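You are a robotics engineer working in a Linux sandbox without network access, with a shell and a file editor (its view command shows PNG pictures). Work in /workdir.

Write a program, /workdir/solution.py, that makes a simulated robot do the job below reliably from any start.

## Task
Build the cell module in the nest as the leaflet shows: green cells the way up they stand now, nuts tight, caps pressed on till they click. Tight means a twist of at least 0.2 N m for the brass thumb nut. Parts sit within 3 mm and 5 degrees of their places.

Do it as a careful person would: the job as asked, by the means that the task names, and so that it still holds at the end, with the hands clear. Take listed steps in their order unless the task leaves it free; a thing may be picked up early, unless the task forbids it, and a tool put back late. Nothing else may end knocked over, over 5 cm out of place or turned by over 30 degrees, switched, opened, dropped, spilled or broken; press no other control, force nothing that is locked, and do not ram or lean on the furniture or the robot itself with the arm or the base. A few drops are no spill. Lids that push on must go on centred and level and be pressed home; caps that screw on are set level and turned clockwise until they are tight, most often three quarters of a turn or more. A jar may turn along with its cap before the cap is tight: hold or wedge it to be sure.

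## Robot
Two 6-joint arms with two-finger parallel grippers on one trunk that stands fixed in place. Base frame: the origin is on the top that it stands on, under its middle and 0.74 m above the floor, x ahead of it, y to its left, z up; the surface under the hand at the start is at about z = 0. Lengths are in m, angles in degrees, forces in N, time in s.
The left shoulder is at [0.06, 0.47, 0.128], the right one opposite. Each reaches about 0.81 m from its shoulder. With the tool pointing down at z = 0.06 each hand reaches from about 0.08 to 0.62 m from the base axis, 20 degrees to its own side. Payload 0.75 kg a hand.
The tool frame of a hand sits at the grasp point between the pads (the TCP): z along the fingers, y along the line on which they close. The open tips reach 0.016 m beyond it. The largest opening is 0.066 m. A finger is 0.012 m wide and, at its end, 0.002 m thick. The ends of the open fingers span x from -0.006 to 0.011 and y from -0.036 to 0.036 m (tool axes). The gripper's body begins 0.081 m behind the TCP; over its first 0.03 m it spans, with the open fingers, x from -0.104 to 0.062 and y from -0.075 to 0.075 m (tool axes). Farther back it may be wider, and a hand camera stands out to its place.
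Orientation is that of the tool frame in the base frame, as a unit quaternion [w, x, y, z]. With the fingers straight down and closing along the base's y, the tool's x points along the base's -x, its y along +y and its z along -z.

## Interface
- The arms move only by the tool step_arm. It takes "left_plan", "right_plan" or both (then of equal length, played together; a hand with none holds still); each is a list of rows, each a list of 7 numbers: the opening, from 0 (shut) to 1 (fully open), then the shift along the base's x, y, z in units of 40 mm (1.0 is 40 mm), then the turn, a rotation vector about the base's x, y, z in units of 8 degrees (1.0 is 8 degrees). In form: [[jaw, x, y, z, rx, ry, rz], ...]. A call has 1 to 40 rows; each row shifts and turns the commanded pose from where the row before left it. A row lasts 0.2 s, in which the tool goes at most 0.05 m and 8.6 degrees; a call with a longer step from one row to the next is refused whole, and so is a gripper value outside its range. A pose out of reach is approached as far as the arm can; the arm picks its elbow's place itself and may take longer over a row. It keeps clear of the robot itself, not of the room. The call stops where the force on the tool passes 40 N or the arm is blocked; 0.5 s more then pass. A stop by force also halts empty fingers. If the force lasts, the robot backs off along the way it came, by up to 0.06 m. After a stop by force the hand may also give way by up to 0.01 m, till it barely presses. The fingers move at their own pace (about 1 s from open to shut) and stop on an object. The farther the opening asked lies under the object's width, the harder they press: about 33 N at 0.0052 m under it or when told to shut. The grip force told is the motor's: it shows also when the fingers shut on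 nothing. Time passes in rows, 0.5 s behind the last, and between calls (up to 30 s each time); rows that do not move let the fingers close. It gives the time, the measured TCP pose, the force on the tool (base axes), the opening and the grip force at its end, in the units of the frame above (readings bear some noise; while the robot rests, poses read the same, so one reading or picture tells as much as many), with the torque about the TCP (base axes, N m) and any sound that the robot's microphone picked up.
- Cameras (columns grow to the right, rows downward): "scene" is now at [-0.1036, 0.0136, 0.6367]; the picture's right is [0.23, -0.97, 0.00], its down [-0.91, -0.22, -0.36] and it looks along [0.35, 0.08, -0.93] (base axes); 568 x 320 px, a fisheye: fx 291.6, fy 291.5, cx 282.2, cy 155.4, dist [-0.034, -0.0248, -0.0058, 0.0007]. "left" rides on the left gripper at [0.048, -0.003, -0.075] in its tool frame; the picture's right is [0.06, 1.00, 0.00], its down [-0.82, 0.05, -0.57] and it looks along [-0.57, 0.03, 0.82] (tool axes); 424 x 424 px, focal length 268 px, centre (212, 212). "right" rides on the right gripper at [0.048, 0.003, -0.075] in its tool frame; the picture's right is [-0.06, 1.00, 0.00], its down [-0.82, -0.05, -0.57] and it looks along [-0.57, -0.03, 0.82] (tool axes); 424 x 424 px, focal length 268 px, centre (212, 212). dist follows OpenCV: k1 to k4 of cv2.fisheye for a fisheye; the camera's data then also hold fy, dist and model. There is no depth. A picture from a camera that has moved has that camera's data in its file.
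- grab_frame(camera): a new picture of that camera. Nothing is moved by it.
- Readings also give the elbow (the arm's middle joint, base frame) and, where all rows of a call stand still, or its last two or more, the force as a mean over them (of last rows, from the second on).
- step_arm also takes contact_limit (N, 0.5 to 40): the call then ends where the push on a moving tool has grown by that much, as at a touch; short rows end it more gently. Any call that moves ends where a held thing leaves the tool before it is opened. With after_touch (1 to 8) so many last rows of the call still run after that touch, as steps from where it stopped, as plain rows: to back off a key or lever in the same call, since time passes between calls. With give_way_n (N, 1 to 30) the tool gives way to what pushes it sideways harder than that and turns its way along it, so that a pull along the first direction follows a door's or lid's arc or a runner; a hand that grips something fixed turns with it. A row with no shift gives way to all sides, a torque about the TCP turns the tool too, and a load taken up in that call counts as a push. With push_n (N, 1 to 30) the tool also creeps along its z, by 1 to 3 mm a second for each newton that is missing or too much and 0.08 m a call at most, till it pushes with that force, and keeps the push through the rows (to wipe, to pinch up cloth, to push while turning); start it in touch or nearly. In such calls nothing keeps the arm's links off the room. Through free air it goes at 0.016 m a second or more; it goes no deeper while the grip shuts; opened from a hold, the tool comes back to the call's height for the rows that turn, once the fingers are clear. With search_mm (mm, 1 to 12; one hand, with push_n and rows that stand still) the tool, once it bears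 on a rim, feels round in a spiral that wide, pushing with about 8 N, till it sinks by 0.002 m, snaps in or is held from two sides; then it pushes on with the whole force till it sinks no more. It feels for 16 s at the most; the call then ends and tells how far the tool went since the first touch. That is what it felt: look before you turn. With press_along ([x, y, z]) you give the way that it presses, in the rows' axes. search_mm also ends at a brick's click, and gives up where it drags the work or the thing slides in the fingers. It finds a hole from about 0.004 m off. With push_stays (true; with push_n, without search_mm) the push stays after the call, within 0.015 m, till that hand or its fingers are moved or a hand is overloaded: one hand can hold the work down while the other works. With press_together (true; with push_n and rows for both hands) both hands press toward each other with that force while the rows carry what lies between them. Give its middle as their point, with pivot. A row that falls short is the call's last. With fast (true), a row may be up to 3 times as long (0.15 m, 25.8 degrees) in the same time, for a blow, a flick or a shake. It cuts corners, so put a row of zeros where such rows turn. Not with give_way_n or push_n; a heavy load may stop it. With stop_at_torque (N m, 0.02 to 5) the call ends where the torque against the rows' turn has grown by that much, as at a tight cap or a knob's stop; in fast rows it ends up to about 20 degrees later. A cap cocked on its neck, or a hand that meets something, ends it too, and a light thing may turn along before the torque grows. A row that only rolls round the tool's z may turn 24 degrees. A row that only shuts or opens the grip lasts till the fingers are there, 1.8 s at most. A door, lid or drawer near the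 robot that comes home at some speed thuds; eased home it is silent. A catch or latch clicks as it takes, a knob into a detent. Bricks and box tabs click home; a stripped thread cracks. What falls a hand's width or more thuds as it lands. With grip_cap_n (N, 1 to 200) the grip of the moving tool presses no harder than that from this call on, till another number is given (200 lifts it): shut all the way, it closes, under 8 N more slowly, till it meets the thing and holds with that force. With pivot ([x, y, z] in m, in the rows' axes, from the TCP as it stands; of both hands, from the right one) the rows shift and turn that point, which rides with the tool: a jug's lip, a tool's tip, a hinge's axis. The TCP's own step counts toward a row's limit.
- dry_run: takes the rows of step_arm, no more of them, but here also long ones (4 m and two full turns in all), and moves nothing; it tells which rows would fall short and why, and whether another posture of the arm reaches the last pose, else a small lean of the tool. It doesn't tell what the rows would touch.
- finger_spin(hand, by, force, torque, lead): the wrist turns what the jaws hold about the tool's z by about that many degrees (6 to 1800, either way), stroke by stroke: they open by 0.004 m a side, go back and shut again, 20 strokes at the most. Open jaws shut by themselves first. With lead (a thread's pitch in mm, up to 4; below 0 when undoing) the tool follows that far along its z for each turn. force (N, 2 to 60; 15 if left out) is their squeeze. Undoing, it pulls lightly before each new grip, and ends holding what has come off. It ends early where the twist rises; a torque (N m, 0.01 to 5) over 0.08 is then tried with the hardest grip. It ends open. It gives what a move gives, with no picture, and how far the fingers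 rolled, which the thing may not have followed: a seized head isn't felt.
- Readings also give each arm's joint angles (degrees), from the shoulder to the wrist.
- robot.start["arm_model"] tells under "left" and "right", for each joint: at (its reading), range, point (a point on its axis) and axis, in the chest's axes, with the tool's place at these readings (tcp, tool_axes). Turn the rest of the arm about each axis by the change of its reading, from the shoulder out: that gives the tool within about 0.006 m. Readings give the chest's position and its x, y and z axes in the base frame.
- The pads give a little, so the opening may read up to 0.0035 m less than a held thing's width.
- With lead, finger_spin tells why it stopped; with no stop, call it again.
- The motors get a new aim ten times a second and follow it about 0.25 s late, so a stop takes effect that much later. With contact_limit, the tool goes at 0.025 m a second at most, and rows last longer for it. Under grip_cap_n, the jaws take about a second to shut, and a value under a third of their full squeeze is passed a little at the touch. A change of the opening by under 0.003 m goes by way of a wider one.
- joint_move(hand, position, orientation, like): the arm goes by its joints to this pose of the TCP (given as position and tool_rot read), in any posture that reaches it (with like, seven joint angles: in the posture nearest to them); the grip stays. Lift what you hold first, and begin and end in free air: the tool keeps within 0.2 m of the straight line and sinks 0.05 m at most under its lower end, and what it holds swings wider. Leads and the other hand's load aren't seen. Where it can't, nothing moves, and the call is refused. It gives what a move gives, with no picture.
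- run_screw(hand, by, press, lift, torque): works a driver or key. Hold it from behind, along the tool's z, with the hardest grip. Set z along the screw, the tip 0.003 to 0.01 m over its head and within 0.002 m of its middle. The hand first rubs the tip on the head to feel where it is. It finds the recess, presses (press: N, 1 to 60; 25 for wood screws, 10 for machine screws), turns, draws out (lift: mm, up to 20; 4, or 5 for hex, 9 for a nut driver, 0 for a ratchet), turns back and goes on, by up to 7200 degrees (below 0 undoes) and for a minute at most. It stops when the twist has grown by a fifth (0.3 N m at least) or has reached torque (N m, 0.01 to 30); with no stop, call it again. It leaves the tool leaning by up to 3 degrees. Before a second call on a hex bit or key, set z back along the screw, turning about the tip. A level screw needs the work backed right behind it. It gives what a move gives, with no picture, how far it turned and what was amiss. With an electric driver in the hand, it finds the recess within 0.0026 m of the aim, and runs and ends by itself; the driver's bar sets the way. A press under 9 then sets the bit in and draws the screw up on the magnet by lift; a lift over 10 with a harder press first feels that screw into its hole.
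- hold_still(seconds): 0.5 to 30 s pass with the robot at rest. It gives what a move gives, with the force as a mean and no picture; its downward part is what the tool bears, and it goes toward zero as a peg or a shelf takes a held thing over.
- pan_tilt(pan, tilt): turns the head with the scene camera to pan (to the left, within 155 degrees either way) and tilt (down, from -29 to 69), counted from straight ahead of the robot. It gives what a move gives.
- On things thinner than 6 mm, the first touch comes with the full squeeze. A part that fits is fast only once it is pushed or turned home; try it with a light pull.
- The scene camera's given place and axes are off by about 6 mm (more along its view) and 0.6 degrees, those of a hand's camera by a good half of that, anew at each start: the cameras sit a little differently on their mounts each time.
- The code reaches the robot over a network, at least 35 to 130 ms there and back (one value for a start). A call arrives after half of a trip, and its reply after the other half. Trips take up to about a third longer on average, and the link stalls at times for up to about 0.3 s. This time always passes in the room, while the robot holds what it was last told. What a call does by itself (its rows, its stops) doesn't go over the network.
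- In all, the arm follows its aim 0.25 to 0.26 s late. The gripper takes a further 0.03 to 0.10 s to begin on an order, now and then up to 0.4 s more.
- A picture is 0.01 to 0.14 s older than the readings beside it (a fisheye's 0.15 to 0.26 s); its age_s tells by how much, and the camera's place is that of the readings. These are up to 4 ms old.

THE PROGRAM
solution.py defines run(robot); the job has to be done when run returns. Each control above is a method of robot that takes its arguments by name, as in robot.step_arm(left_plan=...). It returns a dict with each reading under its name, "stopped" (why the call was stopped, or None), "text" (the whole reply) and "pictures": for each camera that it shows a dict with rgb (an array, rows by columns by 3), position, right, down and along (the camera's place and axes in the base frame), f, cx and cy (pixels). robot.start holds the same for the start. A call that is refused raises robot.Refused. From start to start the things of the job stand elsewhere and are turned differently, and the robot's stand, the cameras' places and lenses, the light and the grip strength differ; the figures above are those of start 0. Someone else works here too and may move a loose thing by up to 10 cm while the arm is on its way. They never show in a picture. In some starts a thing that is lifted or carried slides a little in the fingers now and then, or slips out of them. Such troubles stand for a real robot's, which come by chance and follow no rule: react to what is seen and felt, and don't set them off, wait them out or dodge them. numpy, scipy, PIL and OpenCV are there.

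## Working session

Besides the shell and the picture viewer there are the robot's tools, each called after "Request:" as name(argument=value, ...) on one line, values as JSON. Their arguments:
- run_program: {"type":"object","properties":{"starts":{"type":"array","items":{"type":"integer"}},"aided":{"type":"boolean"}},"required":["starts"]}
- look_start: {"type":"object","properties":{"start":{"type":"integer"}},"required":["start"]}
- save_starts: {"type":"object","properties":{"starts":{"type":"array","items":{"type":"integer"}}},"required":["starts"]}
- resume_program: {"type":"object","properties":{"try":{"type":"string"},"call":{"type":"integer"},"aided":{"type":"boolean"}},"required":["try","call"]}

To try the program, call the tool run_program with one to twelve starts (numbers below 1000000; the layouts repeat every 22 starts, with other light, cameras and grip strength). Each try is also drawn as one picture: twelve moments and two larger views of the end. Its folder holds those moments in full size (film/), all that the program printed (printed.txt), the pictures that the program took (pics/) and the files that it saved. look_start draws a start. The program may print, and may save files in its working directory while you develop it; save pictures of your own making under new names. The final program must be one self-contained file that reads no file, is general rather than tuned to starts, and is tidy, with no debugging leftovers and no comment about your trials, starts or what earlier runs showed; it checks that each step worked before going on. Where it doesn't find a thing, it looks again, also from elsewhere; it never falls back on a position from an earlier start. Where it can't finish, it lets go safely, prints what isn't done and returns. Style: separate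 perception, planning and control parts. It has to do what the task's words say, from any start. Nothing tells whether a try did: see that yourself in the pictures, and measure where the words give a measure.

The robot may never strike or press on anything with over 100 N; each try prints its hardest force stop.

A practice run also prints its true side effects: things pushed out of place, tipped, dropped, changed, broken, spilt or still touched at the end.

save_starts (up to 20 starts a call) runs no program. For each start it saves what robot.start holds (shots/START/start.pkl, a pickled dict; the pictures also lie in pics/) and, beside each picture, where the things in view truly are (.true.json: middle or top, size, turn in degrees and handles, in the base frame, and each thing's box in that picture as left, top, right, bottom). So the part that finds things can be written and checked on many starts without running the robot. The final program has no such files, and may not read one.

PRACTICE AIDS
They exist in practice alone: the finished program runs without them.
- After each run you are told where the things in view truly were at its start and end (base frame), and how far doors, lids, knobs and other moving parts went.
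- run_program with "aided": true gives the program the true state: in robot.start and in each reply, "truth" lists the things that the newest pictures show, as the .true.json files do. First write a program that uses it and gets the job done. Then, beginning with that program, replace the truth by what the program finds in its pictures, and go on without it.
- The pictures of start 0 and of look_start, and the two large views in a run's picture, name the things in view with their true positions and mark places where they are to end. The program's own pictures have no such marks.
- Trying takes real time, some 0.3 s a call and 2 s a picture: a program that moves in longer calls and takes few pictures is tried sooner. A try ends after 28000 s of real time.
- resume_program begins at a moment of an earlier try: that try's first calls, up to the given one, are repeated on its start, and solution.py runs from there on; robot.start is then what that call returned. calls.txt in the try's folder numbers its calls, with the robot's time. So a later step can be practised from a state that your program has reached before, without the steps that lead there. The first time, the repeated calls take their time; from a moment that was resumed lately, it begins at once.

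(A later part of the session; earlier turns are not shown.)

```bash
cd /workdir && cat src/50_control.py src/60_handling.py
```

```text
# ======================================================================================
# Control: the arms
# ======================================================================================

ROW_SHIFT, ROW_TURN, MOST_ROWS = 40.0, 8.0, 40
TRUSTED_CALLS = 25

# By how much a joint's command must lead it, against friction and sag, to move it forwards or
# backwards. The shoulder's backward lead grows with the tool's distance.
FORWARD_LEAD = np.array([0.1, -0.32, -0.12, 0.15, 0.12, 0.15])
BACKWARD_LEAD = np.array([-0.1, 0, -0.72, -0.15, -0.22, -0.15])
BACKWARD_LEAD_PER_MM = np.array([0, -0.0032, 0, 0, 0, 0])
STANDING_LEAD = np.array([0, -0.8, -0.4, 0, 0, 0])


class Setback(Exception):
    """A step went wrong. The thing named with it, if any, has to be looked for again."""

    def __init__(self, reason, thing=None):
        super().__init__(reason)
        self.thing = thing


class Load:
    """A thing in the fingers: its pose in the tool's frame, and the opening that holds it."""

    def __init__(self, thing, in_hand, opening):
        self.thing, self.in_hand, self.opening = thing, in_hand, opening


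class Arm:
    """One arm. It is told true tool poses, and turns them into commands for its soft joints. Rows
    are steps, so the command that they add up to is trusted only for some calls, and not past a stop."""

    def __init__(self, rig, hand):
        self.rig, self.hand, self.model = rig, hand, ArmModel(hand)
        self.read(rig.robot.start)
        self.command, self.trust, self.jaw, self.load = self.joints, 0, 1.0, None
        self.model.mount = inverse(self.model.nominal(self.joints)) @ camera_pose(rig.robot.start["pictures"][hand])
        self.correction = np.eye(4)

    def read(self, reply):
        """Takes the readings; the joint angles are sharpened with the finer tool position."""
        joints = np.delete(reply[self.hand + "_joint angles"], 2)
        axes = Rotation.from_quat(np.roll(reply[self.hand + "_tool_rot"], -1)).as_matrix()
        tool = frame(1000 * np.array(reply[self.hand + "_position"]), axes)
        weights = np.array([10, 10, 10, 30, 30, 30.0])
        rows = np.vstack([self.model.jacobian(joints) * weights[:, None], 35 * np.eye(6)])
        misses = np.append(step_between(self.model.nominal(joints), tool) * weights, np.zeros(6))
        self.joints = joints + np.linalg.lstsq(rows, misses, rcond=None)[0]
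        self.opening = 1000 * reply[self.hand + "_width"]
        self.twist = reply[self.hand + "_torque"][2]

    @property
    def pose(self):
        return self.correction @ self.model.tool(self.joints)

    def joints_for(self, pose):
        return self.model.joints(inverse(self.correction) @ pose)

    def points(self, opening=None):
        """Points on the hand and on its load, in the tool's frame."""
        points = hand_points(opening or max(self.opening, self.jaw * FULL_OPENING))
        if self.load:
            return np.vstack([points, carry(self.load.in_hand, self.load.thing.shape.points)])
        return points

    def call(self, control, **arguments):
        """Calls the robot, and keeps track of the load."""
        reply = self.rig.call(control, **arguments)
        if self.load:
            thing = self.load.thing
            thing.pose = self.pose @ self.load.in_hand
            if self.opening < self.load.opening / 3 or "left the tool" in (reply["stopped"] or ""):
                self.load, self.command, self.trust = None, self.joints, 0
                raise Setback(f"the {thing.name} slipped out of the fingers", thing)
        return reply

    def swing(self, joints):
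        """Lets the robot find its own way to these joint angles; the command is then known exactly."""
        target = self.model.nominal(joints)
        quaternion = np.roll(Rotation.from_matrix(target[:3, :3]).as_quat(), 1)
        self.call("joint_move", hand=self.hand, position=(target[:3, 3] / 1000).tolist(),
                  orientation=quaternion.tolist(), like=np.insert(joints, 2, 0).tolist())
        self.command, self.trust = joints, TRUSTED_CALLS

    def collect(self):
        """In free air, makes sure of the command again."""
        if self.trust <= 0:
            self.swing(self.joints + STANDING_LEAD)

    @property
    def rolled(self):
        """How far the hand is turned clockwise from the middle of its range."""
        return -self.model.side * self.joints[5]

    def run(self, commands, **options):
        """One row for each command. After a stop, the command lies where the tool got to."""
        for first in range(0, len(commands), MOST_ROWS):
            batch = np.array([self.command, *commands[first:first + MOST_ROWS]])
            aims = [self.model.nominal(command) for command in batch]
            steps = [step_between(a, b) / np.repeat([ROW_SHIFT, ROW_TURN], 3) for a, b in zip(aims, aims[1:])]
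            plan = {self.hand + "_plan": [[self.jaw, *step.tolist()] for step in steps]}
            reply = self.call("step_arm", **plan, **options)
            self.command, self.trust = batch[-1], self.trust - 1
            if "out of reach" in reply["text"]:
                self.command, self.trust = self.joints + STANDING_LEAD, 0
                raise Setback("the arm fell short")
            if "push_n" in options:
                self.command, self.trust = self.joints, 0
            elif reply["stopped"]:
                between = np.vstack([np.linspace(a, b, 30) for a, b in zip(batch, batch[1:])])
                here = self.model.nominal(self.joints)
                self.command = min(between, key=lambda command: length(step_between(here, self.model.nominal(command))))
                self.trust = 0
            if reply["stopped"]:
                break
        return reply

    def lead_for(self, start, end, lead):
        """The lead that takes the joints from start to end, given the lead that they have."""
        travel, radius = end - start, length(self.model.nominal(end)[:2, 3] - self.model.shoulder[:2])
        usual = np.where(travel > 0, FORWARD_LEAD, BACKWARD_LEAD + radius * BACKWARD_LEAD_PER_MM)
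        least = np.where(travel > 0, np.maximum(lead, usual), np.minimum(lead, usual))
        wanted = least + 0.7 * ramp(np.abs(travel), 0.2, 0.8) * (usual - least)
        return lead + ramp(np.abs(travel), 0.02, 0.08) * (wanted - lead)

    def follow(self, legs, **options):
        """Follows legs of joint angles."""
        if any(np.isnan(leg).any() for leg in legs):
            raise Setback("a pose is out of reach")
        joints, lead, commands = self.joints, np.clip(self.command - self.joints, -2.2, 1.0), []
        for leg in legs:
            wanted = self.lead_for(joints, leg[-1], lead)
            shares = ramp(np.arange(1, len(leg) + 1), 0, min(2, len(leg) / 2))
            commands += list(leg + lead + shares[:, None] * (wanted - lead))
            joints, lead = leg[-1], wanted
        rows = [self.command]
        for command in commands:
            step = step_between(self.model.nominal(rows[-1]), self.model.nominal(command))
            count = max(1, length(step[:3]) / (1.15 * ROW_SHIFT), length(step[3:]) / ROW_TURN)
            rows += list(np.linspace(rows[-1], command, math.ceil(count) + 1)[1:])
        return self.run(rows[1:], **options)

    def glide(self, pose, stride=14.0, **options):
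        """Goes to a pose in a straight line, by so many millimetres a row."""
        start = self.pose
        step = step_between(start, pose)
        count = max(2, math.ceil(max(length(step[:3]) / stride, length(step[3:]) / LEG_TURN)))
        leg = self.joints_for(np.array([nudged(start, step * k / count) for k in range(1, count + 1)]))
        return self.follow([leg[:max(1, np.isfinite(leg).all(1).sum())]], **options)

    def roll(self, angle, stride, **options):
        """Turns the hand clockwise, by so many degrees a row, with the last joint alone."""
        last = -self.model.side * angle * np.eye(6)[5]
        return self.run(np.linspace(self.command, self.command + last, math.ceil(abs(angle) / stride) + 1)[1:], **options)

    def set_fingers(self, opening):
        self.jaw = min(1.0, opening / FULL_OPENING)
        return self.run([self.command])

    def look(self):
        picture = self.rig.robot.grab_frame(camera=self.hand)["pictures"][self.hand]
        return View(picture, self.rig.bodies(self), self.model, self.joints, self.opening)


class Rig:
    """The robot: both arms and the head."""

    def __init__(self, robot):
        self.robot, self.heard = robot, ""
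        self.arms = [Arm(self, hand) for hand in HANDS]
        self.models = [arm.model for arm in self.arms]

    def call(self, control, **arguments):
        try:
            reply = getattr(self.robot, control)(**arguments)
        except self.robot.Refused as refusal:
            raise Setback(f"the robot refused a move ({refusal})") from refusal
        self.heard += reply.get("heard") or ""
        for arm in self.arms:
            arm.read(reply)
        return reply

    def other(self, arm):
        return self.arms[1 - self.arms.index(arm)]

    def look(self, pan, tilt):
        self.call("pan_tilt", pan=pan, tilt=tilt)
        self.call("hold_still", seconds=0.5)
        return View(self.robot.grab_frame(camera="scene")["pictures"]["scene"], self.bodies())

    def bodies(self, but=None):
        return [part for arm in self.arms if arm is not but for part in arm.model.body(arm.joints, arm.opening)]


# ======================================================================================
# Control: handling things
# ======================================================================================

PARKED = (260, 470, 260, 0, 0, 0)
TOUCH = 16
NUT_OPENING, STROKE, MOST_STROKES = 37.0, 316.0, 16
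CLICK = "snap"

# How far short of a seat each try aims: a load that bears on a rim slides away from the shoulder.
AIMS_SHORT = (0.3, 1.0, -1.0, 2.0)

# The twist that is read at a tight nut: 0.2 N m and the friction of the wrist, with a wide margin
# and, for a weak grip that keeps slipping short of that, with a narrow one.
TIGHT, JUST_TIGHT = 0.42, 0.30


def mirrored(side, x, y, z, heading, pitch, roll):
    return frame((x, side * y, z), tool_axes(side * heading, pitch, side * roll))


class Handler:
    """Takes things up, carries them and puts them down, and checks each step in the pictures."""

    def __init__(self, rig, bench):
        self.rig, self.bench, self.aim = rig, bench, None

    def shun_last_aim(self):
        if self.aim:
            model, pose = self.aim
            model.shunned.append(pose)
        self.aim = None

    def surroundings(self, arm):
        return self.bench.without(arm.load and arm.load.thing)

    def go(self, arm, pose):
        """Takes an arm through free air to a pose."""
        arm.collect()
        arm.correction = np.eye(4)
        legs = plan_way(arm.model, arm.joints, arm.joints_for(pose), Terrain(self.surroundings(arm)), arm.points())
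        if legs is None:
            raise Setback("there is no free way for the arm")
        if arm.follow(legs)["stopped"]:
            raise Setback("the arm was stopped on its way")

    def park(self, arm):
        parked = mirrored(arm.model.side, *PARKED)
        if length(step_between(arm.pose, parked)) > 30:
            self.go(arm, parked)

    def travel(self, arm, pose):
        """The same as go, once the other arm is out of the way."""
        self.park(self.rig.other(arm))
        self.aim = arm.model, pose
        self.go(arm, pose)

    def hover(self, arm, pose, opening=None):
        return hovering(pose, arm.points(opening), Terrain(self.surroundings(arm), pose[:3, 3]))

    @staticmethod
    def lift(arm, height):
        """Takes a hand straight up or, at the end of its reach, up by the shoulder."""
        above = shifted(arm.pose, Z * height)
        if np.isfinite(arm.joints_for(above)).all():
            arm.glide(above)
        else:
            arm.follow([joint_leg(arm.model, arm.joints, raised(arm.model, arm.joints, height))])
        arm.collect()

    def rise(self, arm):
        self.lift(arm, self.hover(arm, arm.pose)[2, 3] - arm.pose[2, 3])

    def free(self, arm):
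        """Empties a hand, whatever it was doing, and takes it up into free air."""
        if not arm.load and arm.jaw == 0:
            arm.set_fingers(arm.opening + 10)
        if Terrain(self.surroundings(arm), arm.pose[:3, 3]).clearance(arm.pose, arm.points(), BODY_MARGIN) < 12:
            self.rise(arm)
        if arm.load:
            resting = plan_rest(arm.load, self.surroundings(arm), arm.model)
            if resting is None:
                raise Setback(f"there is no room to put the {arm.load.thing.name} down")
            self.set_down(arm, *resting)

    def pick(self, move):
        arm, thing = self.rig.arms[move.arm], move.thing
        thing.pose = move.start
        arm.jaw = min(1.0, (move.opening + 10) / FULL_OPENING)
        above = self.hover(arm, thing.pose @ move.grip, move.opening)
        height = above[2, 3] - (thing.pose @ move.grip)[2, 3]
        self.travel(arm, shifted(above, -0.6 * height * above[:3, 2] * (1, 1, 0)))
        self.confirm(arm, thing)
        grasp = thing.pose @ move.grip
        arm.jaw = move.opening / FULL_OPENING
        for up, stride in ((height, 14), (min(height - 10, 24), 14), (5, 10), (0, 10)):
            if arm.glide(shifted(grasp, Z * up), stride)["stopped"]:
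                raise Setback(f"the hand met something on its way to the {thing.name}", thing)
        if not self.pinch(arm, move.width, move.opening):
            arm.glide(shifted(grasp, 3 * (thing.pose[:3, 2] if move.width == 2 * POST_RADIUS else Z)))
            if not self.pinch(arm, move.width, move.opening):
                raise Setback(f"the fingers missed the {thing.name}", thing)
        offset = inverse(arm.pose) @ grasp
        in_hand = frame(offset[:3, 3] * (1, 0, 1), turn(turn_vector(offset[:3, :3]) * Y)) @ inverse(move.grip)
        arm.load, self.rig.heard = Load(thing, in_hand, arm.opening), ""
        if thing.name == "cell" and thing.tilt > 15:
            self.bench.unsure.add(thing)
        self.rise(arm)
        return arm

    def confirm(self, arm, thing):
        """Looks whether a loose thing and its neighbours are where they are thought to be."""
        views = [arm.look()]
        if not self.bench.confirm(thing, views):
            raise Setback(f"the {thing.name} is not where it was", thing)
        self.bench.forget_vanished(views)
        if self.bench.lost:
            raise Setback("things on the bench have moved")

    @staticmethod
    def pinch(arm, width, opening):
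        """Shuts the fingers. If they do not stop at the width, they are opened again."""
        arm.set_fingers(0)
        holding = abs(arm.opening + 1.2 - width) < 3.2 and arm.opening > 0.6
        if not holding:
            arm.set_fingers(opening)
        return holding

    def look_at_module(self, arm):
        view = arm.look()
        self.bench.place_view(view)
        arm.correction = view.tool @ inverse(arm.model.tool(arm.joints))
        return view

    def sight(self, arm):
        """Looks at the thing in the hand and at the module below it."""
        load = arm.load
        load.in_hand, share = self.bench.find_held(self.look_at_module(arm), load.thing, load.in_hand)
        return share

    def bring(self, arm, pose, stride=14.0, **options):
        """Glides until the load has a pose."""
        return arm.glide(pose @ inverse(arm.load.in_hand), stride, **options)

    def lower(self, arm, pose):
        """Lowers the load gently towards a pose, as far as it will go without being turned aside."""
        for again in range(4):
            height = arm.pose[2, 3]
            self.bring(arm, pose, 3, contact_limit=TOUCH)
            miss = step_between(pose, arm.load.thing.pose)
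            if miss[2] < 3 or length(miss[:2]) > 3 or (again and height - arm.pose[2, 3] < 1):
                break

    def let_go(self, arm, opening):
        arm.load = None
        arm.set_fingers(opening)
        self.rise(arm)

    def set_down(self, arm, pose, opening):
        """Puts the load down on the bench. If it is let go aslant, it has to be looked for again."""
        thing = arm.load.thing
        self.travel(arm, self.hover(arm, pose @ inverse(arm.load.in_hand)))
        self.sight(arm)
        for up in (14, 5):
            self.bring(arm, shifted(pose, Z * up))
        self.lower(arm, shifted(pose, -Z))
        self.let_go(arm, opening)
        thing.pose = pose
        if 10 < thing.tilt < 60:
            self.bench.forget(thing)
        else:
            self.confirm(arm, thing)

    def line_up(self, arm, goal, mouth):
        """Brings the load to just above its mouth, in line with the goal."""
        self.bring(arm, shifted(goal(), Z * (mouth + 14)))
        if self.sight(arm) < 0.2:
            raise Setback(f"the {arm.load.thing.name} has shifted in the fingers", arm.load.thing)
        for up in (8, 5.5, 4):
            self.bring(arm, shifted(goal(), Z * (mouth + up)))
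            if length(step_between(goal(), arm.load.thing.pose)[:2]) < 0.8:
                break

    def insert(self, arm, move, seat):
        """Lowers the load into its seat and lets it go there."""
        thing, inward = arm.load.thing, unit((arm.model.shoulder - move.end[:3, 3]) * (1, 1, 0))

        def aim(short):
            return shifted(like_pose(thing, seat.goal(self.bench), move.end), short * inward)

        self.travel(arm, self.hover(arm, shifted(aim(0), Z * seat.mouth) @ inverse(arm.load.in_hand)))
        self.sight(arm)
        for goal in (functools.partial(aim, short) for short in AIMS_SHORT):
            self.line_up(arm, goal, seat.mouth)
            self.lower(arm, shifted(goal(), Z * (seat.release - 2)))
            self.sight(arm)
            miss = step_between(goal(), thing.pose)
            if CLICK in self.rig.heard or (miss[2] < seat.release + 4.2 and length(miss[:2]) < seat.play):
                self.let_go(arm, move.release)
                return self.check(arm, thing, seat)
            self.lift(arm, seat.mouth + 20 - miss[2])
        raise Setback(f"the {thing.name} does not go into its seat", thing)

    def check(self, arm, thing, seat):
        """Looks whether a thing sits in its seat."""
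        view, goal = self.look_at_module(arm), like_pose(thing, seat.goal(self.bench), thing.pose)
        score = self.bench.find_over(thing, goal, seat.mouth + 3, [view.between_fingers()], [view.fingers])
        if score < (0.45 if thing.name == "cell" else 0.27) or not seat.holds(self.bench, thing):
            raise Setback(f"the {thing.name} does not sit in its seat", thing)

    def reach_over(self, thing, opening):
        """Takes a hand, pointing straight down, to above a thing."""
        number, pose = plan_reach(thing.pose[:3, 3] + 25 * Z, self.rig.models)
        arm = self.rig.arms[number]
        arm.jaw = opening / FULL_OPENING
        self.travel(arm, self.hover(arm, pose))
        return arm

    def tighten(self, nut, seat):
        """Runs a nut down its stud, stroke by stroke, until it bears the twist."""
        arm, needed = self.reach_over(nut, NUT_OPENING), TIGHT
        for _ in range(MOST_STROKES):
            arm.collect()
            arm.roll(-STROKE / 2 - arm.rolled, 22)
            self.check(arm, nut, seat)
            grip = frame(nut.pose[:3, 3] + Z * (HUB_TOP + TIP), turn_onto(arm.pose[:3, 2], -Z) @ arm.pose[:3, :3])
            for _ in range(3):
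                if length(step_between(arm.pose, grip)[:3] * (1, 1, 0.5)) > 0.8:
                    arm.glide(grip)
            if not self.pinch(arm, 2 * NUT_RADIUS, NUT_OPENING):
                raise Setback("the fingers missed the nut", nut)
            if arm.roll(STROKE, 8, stop_at_torque=0.2)["stopped"]:
                if not self.wind_up(arm, needed):
                    needed = max(JUST_TIGHT, needed - 0.05)
                elif nut.pose[2, 3] - seat.goal(self.bench)[2, 3] < 6:
                    self.let_go(arm, NUT_OPENING)
                    return self.check(arm, nut, seat)
                else:
                    arm.roll(-STROKE / 2 - arm.rolled, 8)
            arm.set_fingers(NUT_OPENING)
        raise Setback("the nut does not come tight", nut)

    @staticmethod
    def wind_up(arm, needed):
        """Turns the hand on by small steps while it holds the nut across its middle. Tells whether
        the twist got as high as needed."""
        for _ in range(10):
            if arm.opening < 2 * NUT_RADIUS - 3.5 or arm.rolled > STROKE / 2 + 10:
                break
            if arm.twist >= needed:
                return True
            arm.roll(2.5, 2.5)
        return False

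    def press(self, cap, seat):
        """Presses on a cap with the shut fingertips until it clicks."""
        arm = self.reach_over(cap, 40)
        self.check(arm, cap, seat)
        top = frame(cap.pose[:3, 3] + CAP_TOP * Z, arm.pose[:3, :3]) @ frame((-PAD_X, 0, -TIP))
        arm.set_fingers(0)
        for up in (16, 7, 3):
            arm.glide(shifted(top, Z * up))
        for force in (14, 20, 27):
            if CLICK not in self.rig.heard:
                arm.run([arm.command] * 8, push_n=force, press_along=[0, 0, -1])
        self.rise(arm)
        arm.set_fingers(40)
        self.check(arm, cap, seat)
        if CLICK not in self.rig.heard:
            raise Setback(f"the {cap.name} does not click", cap)
```

```bash
cd /workdir && cat src/20_shapes.py src/40_bench.py
```

```text
# ======================================================================================
# The shapes of the things
# ======================================================================================

# An edge is sought where a mix of red, green and blue falls. "either" takes a rise as well, and
# "any" takes every change of colour.
HUES = {"light": (1 / 3, 1 / 3, 1 / 3), "dark": (-1 / 3, -1 / 3, -1 / 3), "any": (0, 0, 0),
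        "either": (1 / 3, 1 / 3, 1 / 3), "green": (-0.5, 1, -0.5), "blue": (-1, 0, 1),
        "brass": (0.5, 0.5, -1), "copper": (1, 0, -1), "red": (1, -0.5, -0.5)}
HUE_NAMES = list(HUES)
HUE_MIXES = np.array(list(HUES.values()), np.float32)

# The columns of a table of edge samples. A sample is seen while its front face is turned
# towards the camera and its back face away; OUT points to the side where its hue falls.
# A sample with a RADIUS lies on a rod's axis and stands for the rod's left or right side.
POINT, ALONG, OUT, FRONT, BACK = (slice(3 * k, 3 * k + 3) for k in range(5))
HUE, RADIUS, OWNER = 15, 16, 17


def samples(points, along, out, front, back, hue, radius=0.0):
    columns = np.broadcast_arrays(points, along, out, front, back)
    return np.column_stack([*columns, np.tile((HUE_NAMES.index(hue), radius, 0), (len(points), 1))])


def points_along(a, b, spacing):
    count = max(2, round(length(b - a) / spacing))
    return a + (np.arange(count)[:, None] + 0.5) / count * (b - a)


def outline(points, along, one, other, hue):
    """The edge between two faces, seen while it is on the thing's outline."""
    return np.vstack([samples(points, along, one + other, one, other, hue),
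                      samples(points, along, one + other, other, one, hue)])


def slab_outline(long, wide, zs, hue, spacing=6.0):
    half = np.array([long, wide, zs[1] - zs[0]]) / 2
    tables = []
    for along, one, other in ((X, Y, Z), (Y, Z, X), (Z, X, Y)):
        if along @ half > spacing:
            for a, b in itertools.product((-1, 1), repeat=2):
                middle = (a * one + b * other) * half + Z * np.mean(zs)
                points = points_along(middle - along * half, middle + along * half, spacing)
                tables.append(outline(points, along, a * one, b * other, hue))
    return np.vstack(tables)


def top_border(long, wide, z, hue, out=1, wall=0, spacing=6.0):
    """A rectangle on a top face. With a wall that faces outwards (1) or inwards (-1) below
    it, only the sides whose wall is turned away are used."""
    half = np.array([long, wide, 0]) / 2
    tables = []
    for along, side in ((X, Y), (X, -Y), (Y, X), (Y, -X)):
        middle = side * half + Z * z
        points = points_along(middle - along * half, middle + along * half, spacing)
        tables.append(samples(points, along, out * side, Z, wall * side if wall else -Z, hue))
    return np.vstack(tables)


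def ring(centre, radius, hue, out=1, wall=0, face=Z, count=16):
    """A circle on a flat face, with the same options as top_border."""
    radial = spokes(count)
    return samples(centre + radius * radial, np.cross(Z, radial), out * radial, face,
                   wall * radial if wall else -face, hue)


def rim(centre, radius, face, hue, count=20):
    """The rim at the end of a cylinder, seen where it is on the outline."""
    radial = spokes(count)
    return outline(centre + radius * radial, np.cross(Z, radial), face, radial, hue)


def rod(x, radius, zs, hue, spacing=3.0):
    """The two sides of an upright cylinder."""
    points = points_along(np.array([x, 0, zs[0]]), np.array([x, 0, zs[1]]), spacing)
    return np.vstack([samples(points, Z, Z, Z, Z, hue, side * radius) for side in (-1, 1)])


class Shape:
    """Convex solids, a table of edge samples, and the tint by which the thing is known.
    Details, if there are any, take the place of the edges in views from close by."""

    def __init__(self, solids, edges=(), tint=None, details=()):
        self.solids, self.tint = solids, tint
        self.edges = np.vstack([np.zeros((0, OWNER + 1)), *edges])
        self.details = np.vstack(details) if details else self.edges
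        self.planes = np.array([solid.planes for solid in solids])
        self.centres = np.array([solid.centre for solid in solids])
        self.radii = np.array([solid.radius for solid in solids])
        self.corners = np.vstack([solid.corners for solid in solids])
        self.centre, self.height = self.centres[0], self.corners[:, 2].max()

    def points(self):
        return surface(self.solids, 12.0)

    def hull_normals(self):
        return ConvexHull(self.corners).equations[:, :3]


class Thing:
    """A shape at a pose. Its origin is the middle of its underside."""

    def __init__(self, name, shape, pose):
        self.name, self.shape, self.pose = name, shape, pose

    @property
    def centre(self):
        return carry(self.pose, self.shape.centre)

    @property
    def corners(self):
        return carry(self.pose, self.shape.corners)

    @property
    def tilt(self):
        return angle_between(self.pose[:3, 2], Z)

    @property
    def resting_axes(self):
        """The axes once the thing lies on the side of its hull that is most nearly down."""
        normals = self.shape.hull_normals @ self.pose[:3, :3].T
        return turn_onto(normals[normals[:, 2].argmin()], -Z) @ self.pose[:3, :3]

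    def at(self, pose):
        return Thing(self.name, self.shape, pose)

    def laid(self, spot, axes):
        """The thing with these axes, its middle over a spot, and its lowest point as high as that."""
        lowest = (self.shape.corners @ axes[2]).min()
        return self.at(frame((spot - axes @ self.shape.centre) * (1, 1, 0) + Z * (spot[2] - lowest), axes))


NEST_FLOOR, NEST_TOP = 12.0, 22.0
CARRIER_LONG, CARRIER_WIDE, CARRIER_TOP, POCKET_FLOOR = 190.0, 58.0, 30.0, 4.0
STUD_X, STUD_SHOULDER, STUD_TOP = 84.0, 59.0, 85.0
PLATE_TOP, PIN_X, PIN_TOP = 10.0, 12.0, 17.0
CELL_RADIUS, CELL_TOP = 9.2, 65.0
BAR_LONG, BAR_WIDE, BAR_TOP = 92.0, 22.0, 3.0
BAR_STUD_X, BAR_PIN_X, POST_X, POST_RADIUS, POST_FOOT, POST_TOP = 35.0, -37.0, -13.0, 5.0, 9.0, 21.0
NUT_RADIUS, NUT_TOP, HUB_RADIUS, HUB_TOP = 13.0, 14.2, 6.0, 4.4
CAP_RADIUS, CAP_SHOULDER, CAP_TOP = 9.0, 15.5, 17.8
POCKETS = [((k - 2.5) * 22.0 + row * 5.5, row * 12.5) for row in (1, -1) for k in range(6)]


def nest_shape():
    walls = [block((-106, 106), (side * 30, side * 40), (NEST_FLOOR, NEST_TOP)) for side in (-1, 1)]
    ends = [block((side * 96, side * 106), (-40, 40), (NEST_FLOOR, NEST_TOP)) for side in (-1, 1)]
    return Shape([slab(250, 105, (0, NEST_FLOOR)), *walls, *ends],
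                 [top_border(212.4, 80.2, NEST_TOP, "light", wall=1),
                  top_border(192.2, 60.5, NEST_TOP, "light", out=-1, wall=-1),
                  top_border(250.5, 105.1, 11.5, "either", wall=1)], "grey")


def rest_shape():
    ribs = [block((x - 4, x + 4), (-40, 40), (6, 14)) for x in (-73, -1)]
    return Shape([slab(250, 90, (0, 6)), *ribs], [slab_outline(250.9, 90.7, (0, 5.8), "blue")], "blue")


def leaflet_shape():
    """The leaning board with the leaflet. Its origin is the middle of its front foot."""
    slope = np.array([0, 0.51, 0.86])
    foot = samples(points_along(-210 * X, 210 * X, 10.0) + Z, X, -Y, Z, -Z, "light")
    sides = [samples(side * 210 * X + points_along(0 * slope, 60 * slope, 4.0), slope, side * X, Z, -Z, "light")
             for side in (-1, 1)]
    corners = [side * 212 * X + corner for side in (-1, 1) for corner in (0 * Y, 175 * Y, 340 * slope)]
    return Shape([Solid(corners)], [foot, *sides], "grey")


def carrier_shape():
    posts = [drum(6.4, (CARRIER_TOP, STUD_SHOULDER), x) for x in (-STUD_X, STUD_X)]
    studs = [drum(3.0, (STUD_SHOULDER, STUD_TOP), x) for x in (-STUD_X, STUD_X)]
    mouths = [ring(np.array([x, y, CARRIER_TOP]), 10.9, "light", count=12) for x, y in POCKETS]
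    border = slab_outline(CARRIER_LONG, CARRIER_WIDE, (0, CARRIER_TOP), "dark")
    return Shape([slab(CARRIER_LONG, CARRIER_WIDE, (0, CARRIER_TOP)), *posts, *studs], [border], "dark",
                 [border, *(mouth[np.abs(mouth[:, OUT] @ X) < 0.9] for mouth in mouths)])


def plate_shape():
    pins = [drum(2.0, (PLATE_TOP, PIN_TOP), x) for x in (-PIN_X, PIN_X)]
    return Shape([slab(CARRIER_LONG, CARRIER_WIDE, (0, PLATE_TOP)), *pins],
                 [slab_outline(CARRIER_LONG, CARRIER_WIDE, (0, PLATE_TOP), "dark", 4.0)], "dark")


def cell_shape():
    top, sides = CELL_TOP * Z, (3, CELL_TOP - 3)
    edges = [rim(0 * Z, CELL_RADIUS, -Z, "green"), rim(top, CELL_RADIUS, Z, "green"),
             ring(top, 6.45, "either", out=-1), rod(0, CELL_RADIUS, sides, "green")]
    details = [rim(0 * Z, 9.3, -Z, "green", 32), rim(0 * Z, 8.9, -Z, "light", 32), rim(top - 0.3 * Z, 8.9, Z, "either", 32),
               ring(top, 6.45, "either", out=-1, count=24), rod(0, 9.4, sides, "green"), rod(0, CELL_RADIUS, sides, "either")]
    return Shape([drum(CELL_RADIUS, (0, CELL_TOP))], edges, "green", details)


def bar_flanks():
    """The long borders of a bar's two narrow sides, seen from nearly straight before them."""
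    tables = []
    for side, (z, out) in itertools.product((-Y, Y), ((0, -Z), (BAR_TOP, Z))):
        points = points_along(-BAR_LONG / 2 * X, BAR_LONG / 2 * X, 3.0) + side * BAR_WIDE / 2 + Z * z
        tables.append(samples(points, X, out, 0.2 * side - out, -0.8 * side - out, "light"))
    return np.vstack(tables)


def bar_shape(hue):
    solids = [slab(BAR_LONG, BAR_WIDE, (0, BAR_TOP)), drum(8.0, (BAR_TOP, POST_FOOT), POST_X),
              drum(POST_RADIUS, (POST_FOOT, POST_TOP), POST_X)]
    edges = [ring(np.array([x, 0, BAR_TOP]), radius, "light" if hue == "either" else hue, out=-1, count=12)
             for x, radius in ((BAR_STUD_X, 3.3), (BAR_PIN_X, 2.4))]
    edges += [rim(np.array([POST_X, 0, POST_TOP - 0.7]), POST_RADIUS, Z, "either", 12),
              rod(POST_X, POST_RADIUS, (POST_FOOT, POST_TOP - 2), "either", 1.5)]
    if hue == "copper":
        return Shape(solids, [slab_outline(BAR_LONG, BAR_WIDE, (0, BAR_TOP), hue, 3.0), *edges], hue)
    top, underside = (top_border(BAR_LONG, BAR_WIDE, z, hue, spacing=3.0) for z in (BAR_TOP, 0))
    underside[:, FRONT.start:BACK.stop] *= -1
    return Shape(solids, [top, underside, bar_flanks(), *edges], "grey")


def nut_shape():
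    top, sides = NUT_TOP * Z, (HUB_TOP + 1, NUT_TOP - 1)
    edges = [rim(HUB_TOP * Z, NUT_RADIUS, -Z, "brass", 28), rim(top, NUT_RADIUS, Z, "brass", 28),
             ring(top, 3.4, "dark", count=12), ring(0 * Z, 3.4, "dark", face=-Z, count=12),
             rod(0, NUT_RADIUS, sides, "brass"), rim(0 * Z, HUB_RADIUS, -Z, "either", 12)]
    details = [ring(top, 3.4, "any", count=12), ring(0 * Z, 3.4, "any", face=-Z, count=12),
               ring(0 * Z, HUB_RADIUS, "any", face=-Z, count=12), rod(0, 13.3, sides, "brass")]
    for centre, radius, face in ((top, 13.05, Z), (3.8 * Z, 13.3, -Z)):
        details += [ring(centre, radius, "any", wall=-1, face=face, count=32),
                    *(rim(centre, radius, face, hue, 32) for hue in ("brass", "any"))]
    return Shape([drum(NUT_RADIUS, (HUB_TOP, NUT_TOP)), drum(HUB_RADIUS, (0, HUB_TOP))], edges, "brass", details)


def cap_shape(tint):
    def contour(hue, count):
        return [rim(0 * Z, CAP_RADIUS, -Z, hue, count), rim(CAP_SHOULDER * Z, CAP_RADIUS, Z, hue, count),
                rod(0, CAP_RADIUS, (1, CAP_SHOULDER - 1), hue, 2.0)]

    details = [*contour("any", 28), ring(CAP_TOP * Z, 6.8, "any", count=20), *(contour(tint, 28) if tint == "red" else [])]
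    return Shape([drum(CAP_RADIUS, (0, CAP_TOP))], contour(tint, 20), tint, details)


SHAPES = {"nest": nest_shape(), "rest": rest_shape(), "leaflet": leaflet_shape(), "carrier": carrier_shape(),
          "rack": Shape([slab(180, 137, (0, 21))], [slab_outline(178, 135, (0, 20.5), "dark")], "dark"),
          "plate": plate_shape(), "cell": cell_shape(), "nut": nut_shape(),
          "copper bar": bar_shape("copper"), "aluminium bar": bar_shape("either"),
          "red cap": cap_shape("red"), "black cap": cap_shape("dark")}
FIXTURES = ("nest", "rest", "rack", "leaflet")


def make(name, pose):
    return Thing(name, SHAPES[name], pose)


def edge_table(things, close=False):
    """The edge samples of several things in the base frame."""
    tables = []
    for number, thing in enumerate(things):
        table = (thing.shape.details if close else thing.shape.edges).copy()
        table[:, :HUE] = (table[:, :HUE].reshape(-1, 3) @ thing.pose[:3, :3].T).reshape(-1, HUE)
        table[:, POINT] += thing.pose[:3, 3]
        table[:, OWNER] = number
        tables.append(table)
    return np.vstack(tables)


def facing_edges(table, eye):
    """The samples of a table that are turned towards an eye."""
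    sight = eye - table[:, POINT]
    facing = (dot(sight, table[:, FRONT]) > 0.08 * length(sight)) & (dot(sight, table[:, BACK]) < 0)
    towards = sight - dot(sight, table[:, ALONG])[:, None] * table[:, ALONG]
    rods = (table[:, RADIUS] != 0) & (length(towards) > np.maximum(0.12 * length(sight), 1.3 * np.abs(table[:, RADIUS])))
    sides, towards = table[rods], towards[rods]
    share = sides[:, RADIUS, None] / length(towards)[:, None]
    sideways = np.sign(share) * np.cross(sides[:, ALONG], unit(towards))
    sides[:, OUT] = np.abs(share) * unit(towards) + np.sqrt(1 - share ** 2) * sideways
    sides[:, POINT] += np.abs(sides[:, RADIUS, None]) * sides[:, OUT]
    return np.vstack([table[facing], sides])


# ======================================================================================
# Perception: what is known of the bench
# ======================================================================================

# How many things there are of each name, and the credibility that a find must have.
STOCK = {"rack": (1, 0.15), "carrier": (1, 0.45), "plate": (1, 0.45), "cell": (12, 0.3), "nut": (2, 0.3),
         "red cap": (1, 0.25), "copper bar": (1, 0.4), "aluminium bar": (1, 0.45), "black cap": (1, 0.45)}
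ROUND = ("cell", "nut", "red cap", "black cap")
SCENE_SPREAD = np.array([4, 4, 6, 0.5, 0.5, 0.5])

# The marks of a cap's open end, a cell's flat end and a nut's hub end are higher than these.
OPEN_END_MARK, FLAT_END_MARK, HUB_END_MARK = 0.36, -0.15, 0.15


def upright_guess(thing, spread):
    """A thing that seems to stand on the bench is put level on it; others may still tilt."""
    if thing.tilt < 6 and abs(thing.pose[2, 3]) < 2.5:
        thing.pose = level(*thing.pose[:2, 3], 0, yaw_of(thing.pose[:3, 0]))
        return sliding(thing, spread, spread)
    return Guess(thing, (spread, spread, 1, 2, 2, spread))


class Bench:
    """The things that have been found. Some are fitted in the module, and of some round ones
    it is unsure which end is which. Lost things are kept for their last place. Hops counts, by
    name, how often things were put down on the bench since the last part was fitted."""

    def __init__(self):
        self.things, self.module, self.unsure, self.lost = list(STANDS), [], set(), []
        self.flat_end_up, self.hops = True, collections.Counter()

    def named(self, *names):
        return [thing for thing in self.things if thing.name in names]

    def loose(self, *names):
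        return [thing for thing in self.named(*names or STOCK)
                if thing not in self.module and thing.name not in FIXTURES]

    def without(self, *things):
        return [thing for thing in self.things if thing not in things]

    def missing(self):
        return [name for name, (count, _) in STOCK.items() if len(self.named(name)) < count]

    def forget(self, thing):
        if thing in self.things:
            self.things.remove(thing)
            self.lost.append(thing)

    def find_nest(self, overview):
        """Finds the nest and the rest behind it in the head camera's view."""
        finder = Finder([overview])
        found = [thing for name in ("nest", "rest") for thing in recognise(finder, name, STANDS, 0.1)[:1]]
        if len(found) == 2:
            adjust([overview], [sliding(thing) for thing in found], [], (3, 3, 2, 2), view_spread=SCENE_SPREAD)
            self.things = [*STANDS, *found]
        return len(found) == 2

    def calibrate(self, overview, views, models):
        """Finds the errors of the arms from their views of the blue rest, and then of the nest too."""
        marks = nest, rest = self.named("nest", "rest")
        showing = [view for view in views if len(view.edges_in_sight(edge_table([rest]), Obstacles([]))[0]) > 25]
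        for model in models:
            adjust([view for view in showing if view.model is model], [sliding(rest, 0.1, 0.1)], [],
                   (60, 50, 40, 30, 20, 15, 10, 7, 5, 3), [model])
        trials = [nest.at(nudged(nest.pose, np.array([x, y, 0, 0, 0, yaw])))
                  for x, y, yaw in itertools.product((-7, -3.5, 0, 3.5, 7), (-5, 0, 5), (-1.5, 0, 1.5))]
        fit(showing, [sliding(trial, 5, 2) for trial in trials], [], (4, 3, 2))
        nest.pose = trials[agreement(showing, trials, [])[0].argmax()].pose
        adjust(showing, [sliding(mark, 5, 1) for mark in marks], marks, (4, 3, 3, 2, 2), models)
        adjust([overview], [sliding(mark, 0.01, 0.01) for mark in marks], [], (4, 3, 2, 2), view_spread=SCENE_SPREAD)
        for view in views:
            view.update()

    def concord(self, views, models):
        """The share of the things' edges that an arm's views confirm, for the arm where it is least."""
        things = self.named("nest", "rest") + self.loose()
        results = (agreement([view for view in views if view.model is model], things, self.things) for model in models)
        return min(np.average(shares, weights=seen + 1e-6) for shares, seen in results)

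    def take_first_stock(self, overview, views, models):
        """Seeks all things, and sharpens their poses and the arm models together. If the models
        were poor before that, the things are sought afresh."""
        for _ in range(3):
            self.things, self.unsure = self.without(*self.named(*STOCK)), set()
            self.take_stock([overview, *views])
            sharp = self.concord(views, models) > 0.72
            guesses = [upright_guess(thing, 4) for thing in self.named("nest", "rest") + self.loose()]
            adjust(views, guesses, self.things, (16, 13, 10, 8, 6, 5, 4, 3, 2, 2), models)
            if sharp:
                break

    def find_leaflet(self, views):
        rest = self.named("rest")[0].pose[:2, 3]
        finder = Finder(views, Chart(rest + (60, -400), rest + (260, 400), 2))
        self.things += recognise(finder, "leaflet", self.things, 0.15)[:1]

    def add(self, thing):
        self.things.append(thing)
        if thing.name in ROUND:
            self.unsure.add(thing)

    def take_stock(self, views, area=BENCH, floor=0.0):
        """Seeks the missing things in some views."""
        finder = Finder(views, area, floor)
        for name, (count, least) in STOCK.items():
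            while name in self.missing() and (found := recognise(finder, name, self.things, least)):
                for thing in found[:count - len(self.named(name))]:
                    self.add(thing)

    def note_way_up(self, views):
        """Takes the cells that stand now to be the right way up, and notes the look of their tops."""
        standing = [cell for cell in self.named("cell") if cell.tilt < 15]
        marks = [end_marks(views, cell, self.without(cell)) for cell in standing]
        self.flat_end_up = sum((mark[1] - FLAT_END_MARK) * weight[1] for mark, weight in marks) >= 0
        self.unsure -= set(standing)

    def tell_ends(self, thing, views):
        """Turns an unsure thing end for end if the views call for it. Tells whether it was turned."""
        marks, weights = end_marks(views, thing, self.without(thing))
        if thing.name == "cell":
            like_top = marks - FLAT_END_MARK if self.flat_end_up else FLAT_END_MARK - marks
        else:
            like_top = (HUB_END_MARK if thing.name == "nut" else OPEN_END_MARK) - marks
        vote = weights * like_top @ (-1, 1)
        if abs(vote) > 0.08:
            self.unsure.discard(thing)
        if vote < -0.08:
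            thing.pose = thing.pose @ frame(thing.shape.height * Z, turn(Y * 180))
        return vote < -0.08

    def forget_vanished(self, views):
        """Forgets the loose things whose tint the views do not show where it should be."""
        for thing in self.loose():
            near = [view for view in views if length(view.eye - thing.centre) < 400]
            shown = body_shown(near, thing, Obstacles(self.without(thing)))
            if len(shown) >= 16 and np.mean(shown) < 0.08:
                self.forget(thing)

    def confirm(self, thing, views):
        """Sharpens a thing's pose in some views, and tells whether it is still there."""
        others = self.without(thing)
        trials = [thing.at(shifted(thing.pose, offset)) for offset in (0 * X, *5 * spokes(4))]
        trials.append(at_rest(thing, Terrain(others, thing.centre)))
        fit(views, [upright_guess(trial, 4) for trial in trials], others, (12, 8, 5, 3, 2, 2))
        scores = conformity(views, trials, others)
        best = trials[0] if scores[0] > scores.max() - 0.08 else trials[scores.argmax()]
        thing.pose = shifted(best.pose, Z * max(0, -best.corners[:, 2].min()))
        return scores.max() > 0.36

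    def find_over(self, thing, goal, highest, views, hiding=()):
        """Finds a thing in a goal pose, or stuck at most so high above it, straight or askew.
        Gives its credibility there."""
        heights = np.arange(0, highest, 3.5)
        straight = [thing.at(shifted(goal, Z * height)) for height in heights]
        askew = [thing.at(nudged(goal, np.append(Z * height, 6 * axis))) for height in heights[1::2] for axis in spokes(6)]
        trials, scene = straight + askew, [*self.without(thing), *hiding]
        fit(views, [Guess(trial, (1, 1, 4, 1.5, 1.5, 1) if trial in straight else (3, 3, 3, 5, 5, 4), frame(trial.centre))
                    for trial in trials], scene, (8, 6, 4, 3, 2, 2))
        scores = credibility(views, trials, scene)
        best = np.argmax(scores - np.append(0.003 * heights, np.full(len(askew), 0.09)))
        thing.pose = trials[best].pose
        return scores[best]

    def find_held(self, view, thing, in_hand):
        """Finds a thing in the fingers, where it may have slid or swung from its last pose in the
        hand. Gives its pose in the hand and the share of its edges that the view confirms."""
        pads = view.tool @ frame((PAD_X, 0, TIP - 6))
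        spread = (0.6, 0.4, 0.6, 0.5, 2, 6 if thing.name.endswith("bar") else 0.8)
        changes = list(itertools.product((0, -3, 3, -7, 6, 10), (0, -5, 5, -11, 11, -18, 18)))
        trials = [thing.at(nudged(pads, np.append(-slide * Z, swing * pads[:3, 1])) @ inverse(pads) @ view.tool @ in_hand)
                  for slide, swing in changes]
        near, scene = [view.between_fingers()], [view.fingers, *self.without(thing)]
        fit(near, [Guess(trial, spread, pads) for trial in trials], scene, (9, 6, 4, 3, 2, 2))
        shares = agreement(near, trials, scene)[0]
        best = np.argmax(shares - np.abs(changes) @ (0.012, 0.004))
        thing.pose = trials[best].pose
        return inverse(view.tool) @ thing.pose, shares[best]

    def place_view(self, view):
        """Sharpens the pose of a close view. The module has some play in the nest, so the view is
        placed in relation to the carrier or, once that is covered, to the plate."""
        marks = [part for part in self.module if part.name in ("carrier", "plate")][-1:] + self.named("nest", "rest")
        twins = [mark.at(mark.pose) for mark in marks]
        guesses = [sliding(twin, 0.05, 0.02) if twin.name in FIXTURES else sliding(twin, 0.35, 0.2) for twin in twins]
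        adjust([view], guesses, self.without(*marks) + twins, (6, 4, 3, 2, 2), view_spread=3 * VIEW_SPREAD)
        view.slack = step_between(view.unsettled, marks[0].pose @ inverse(twins[0].pose) @ view.pose)
        view.update()
```

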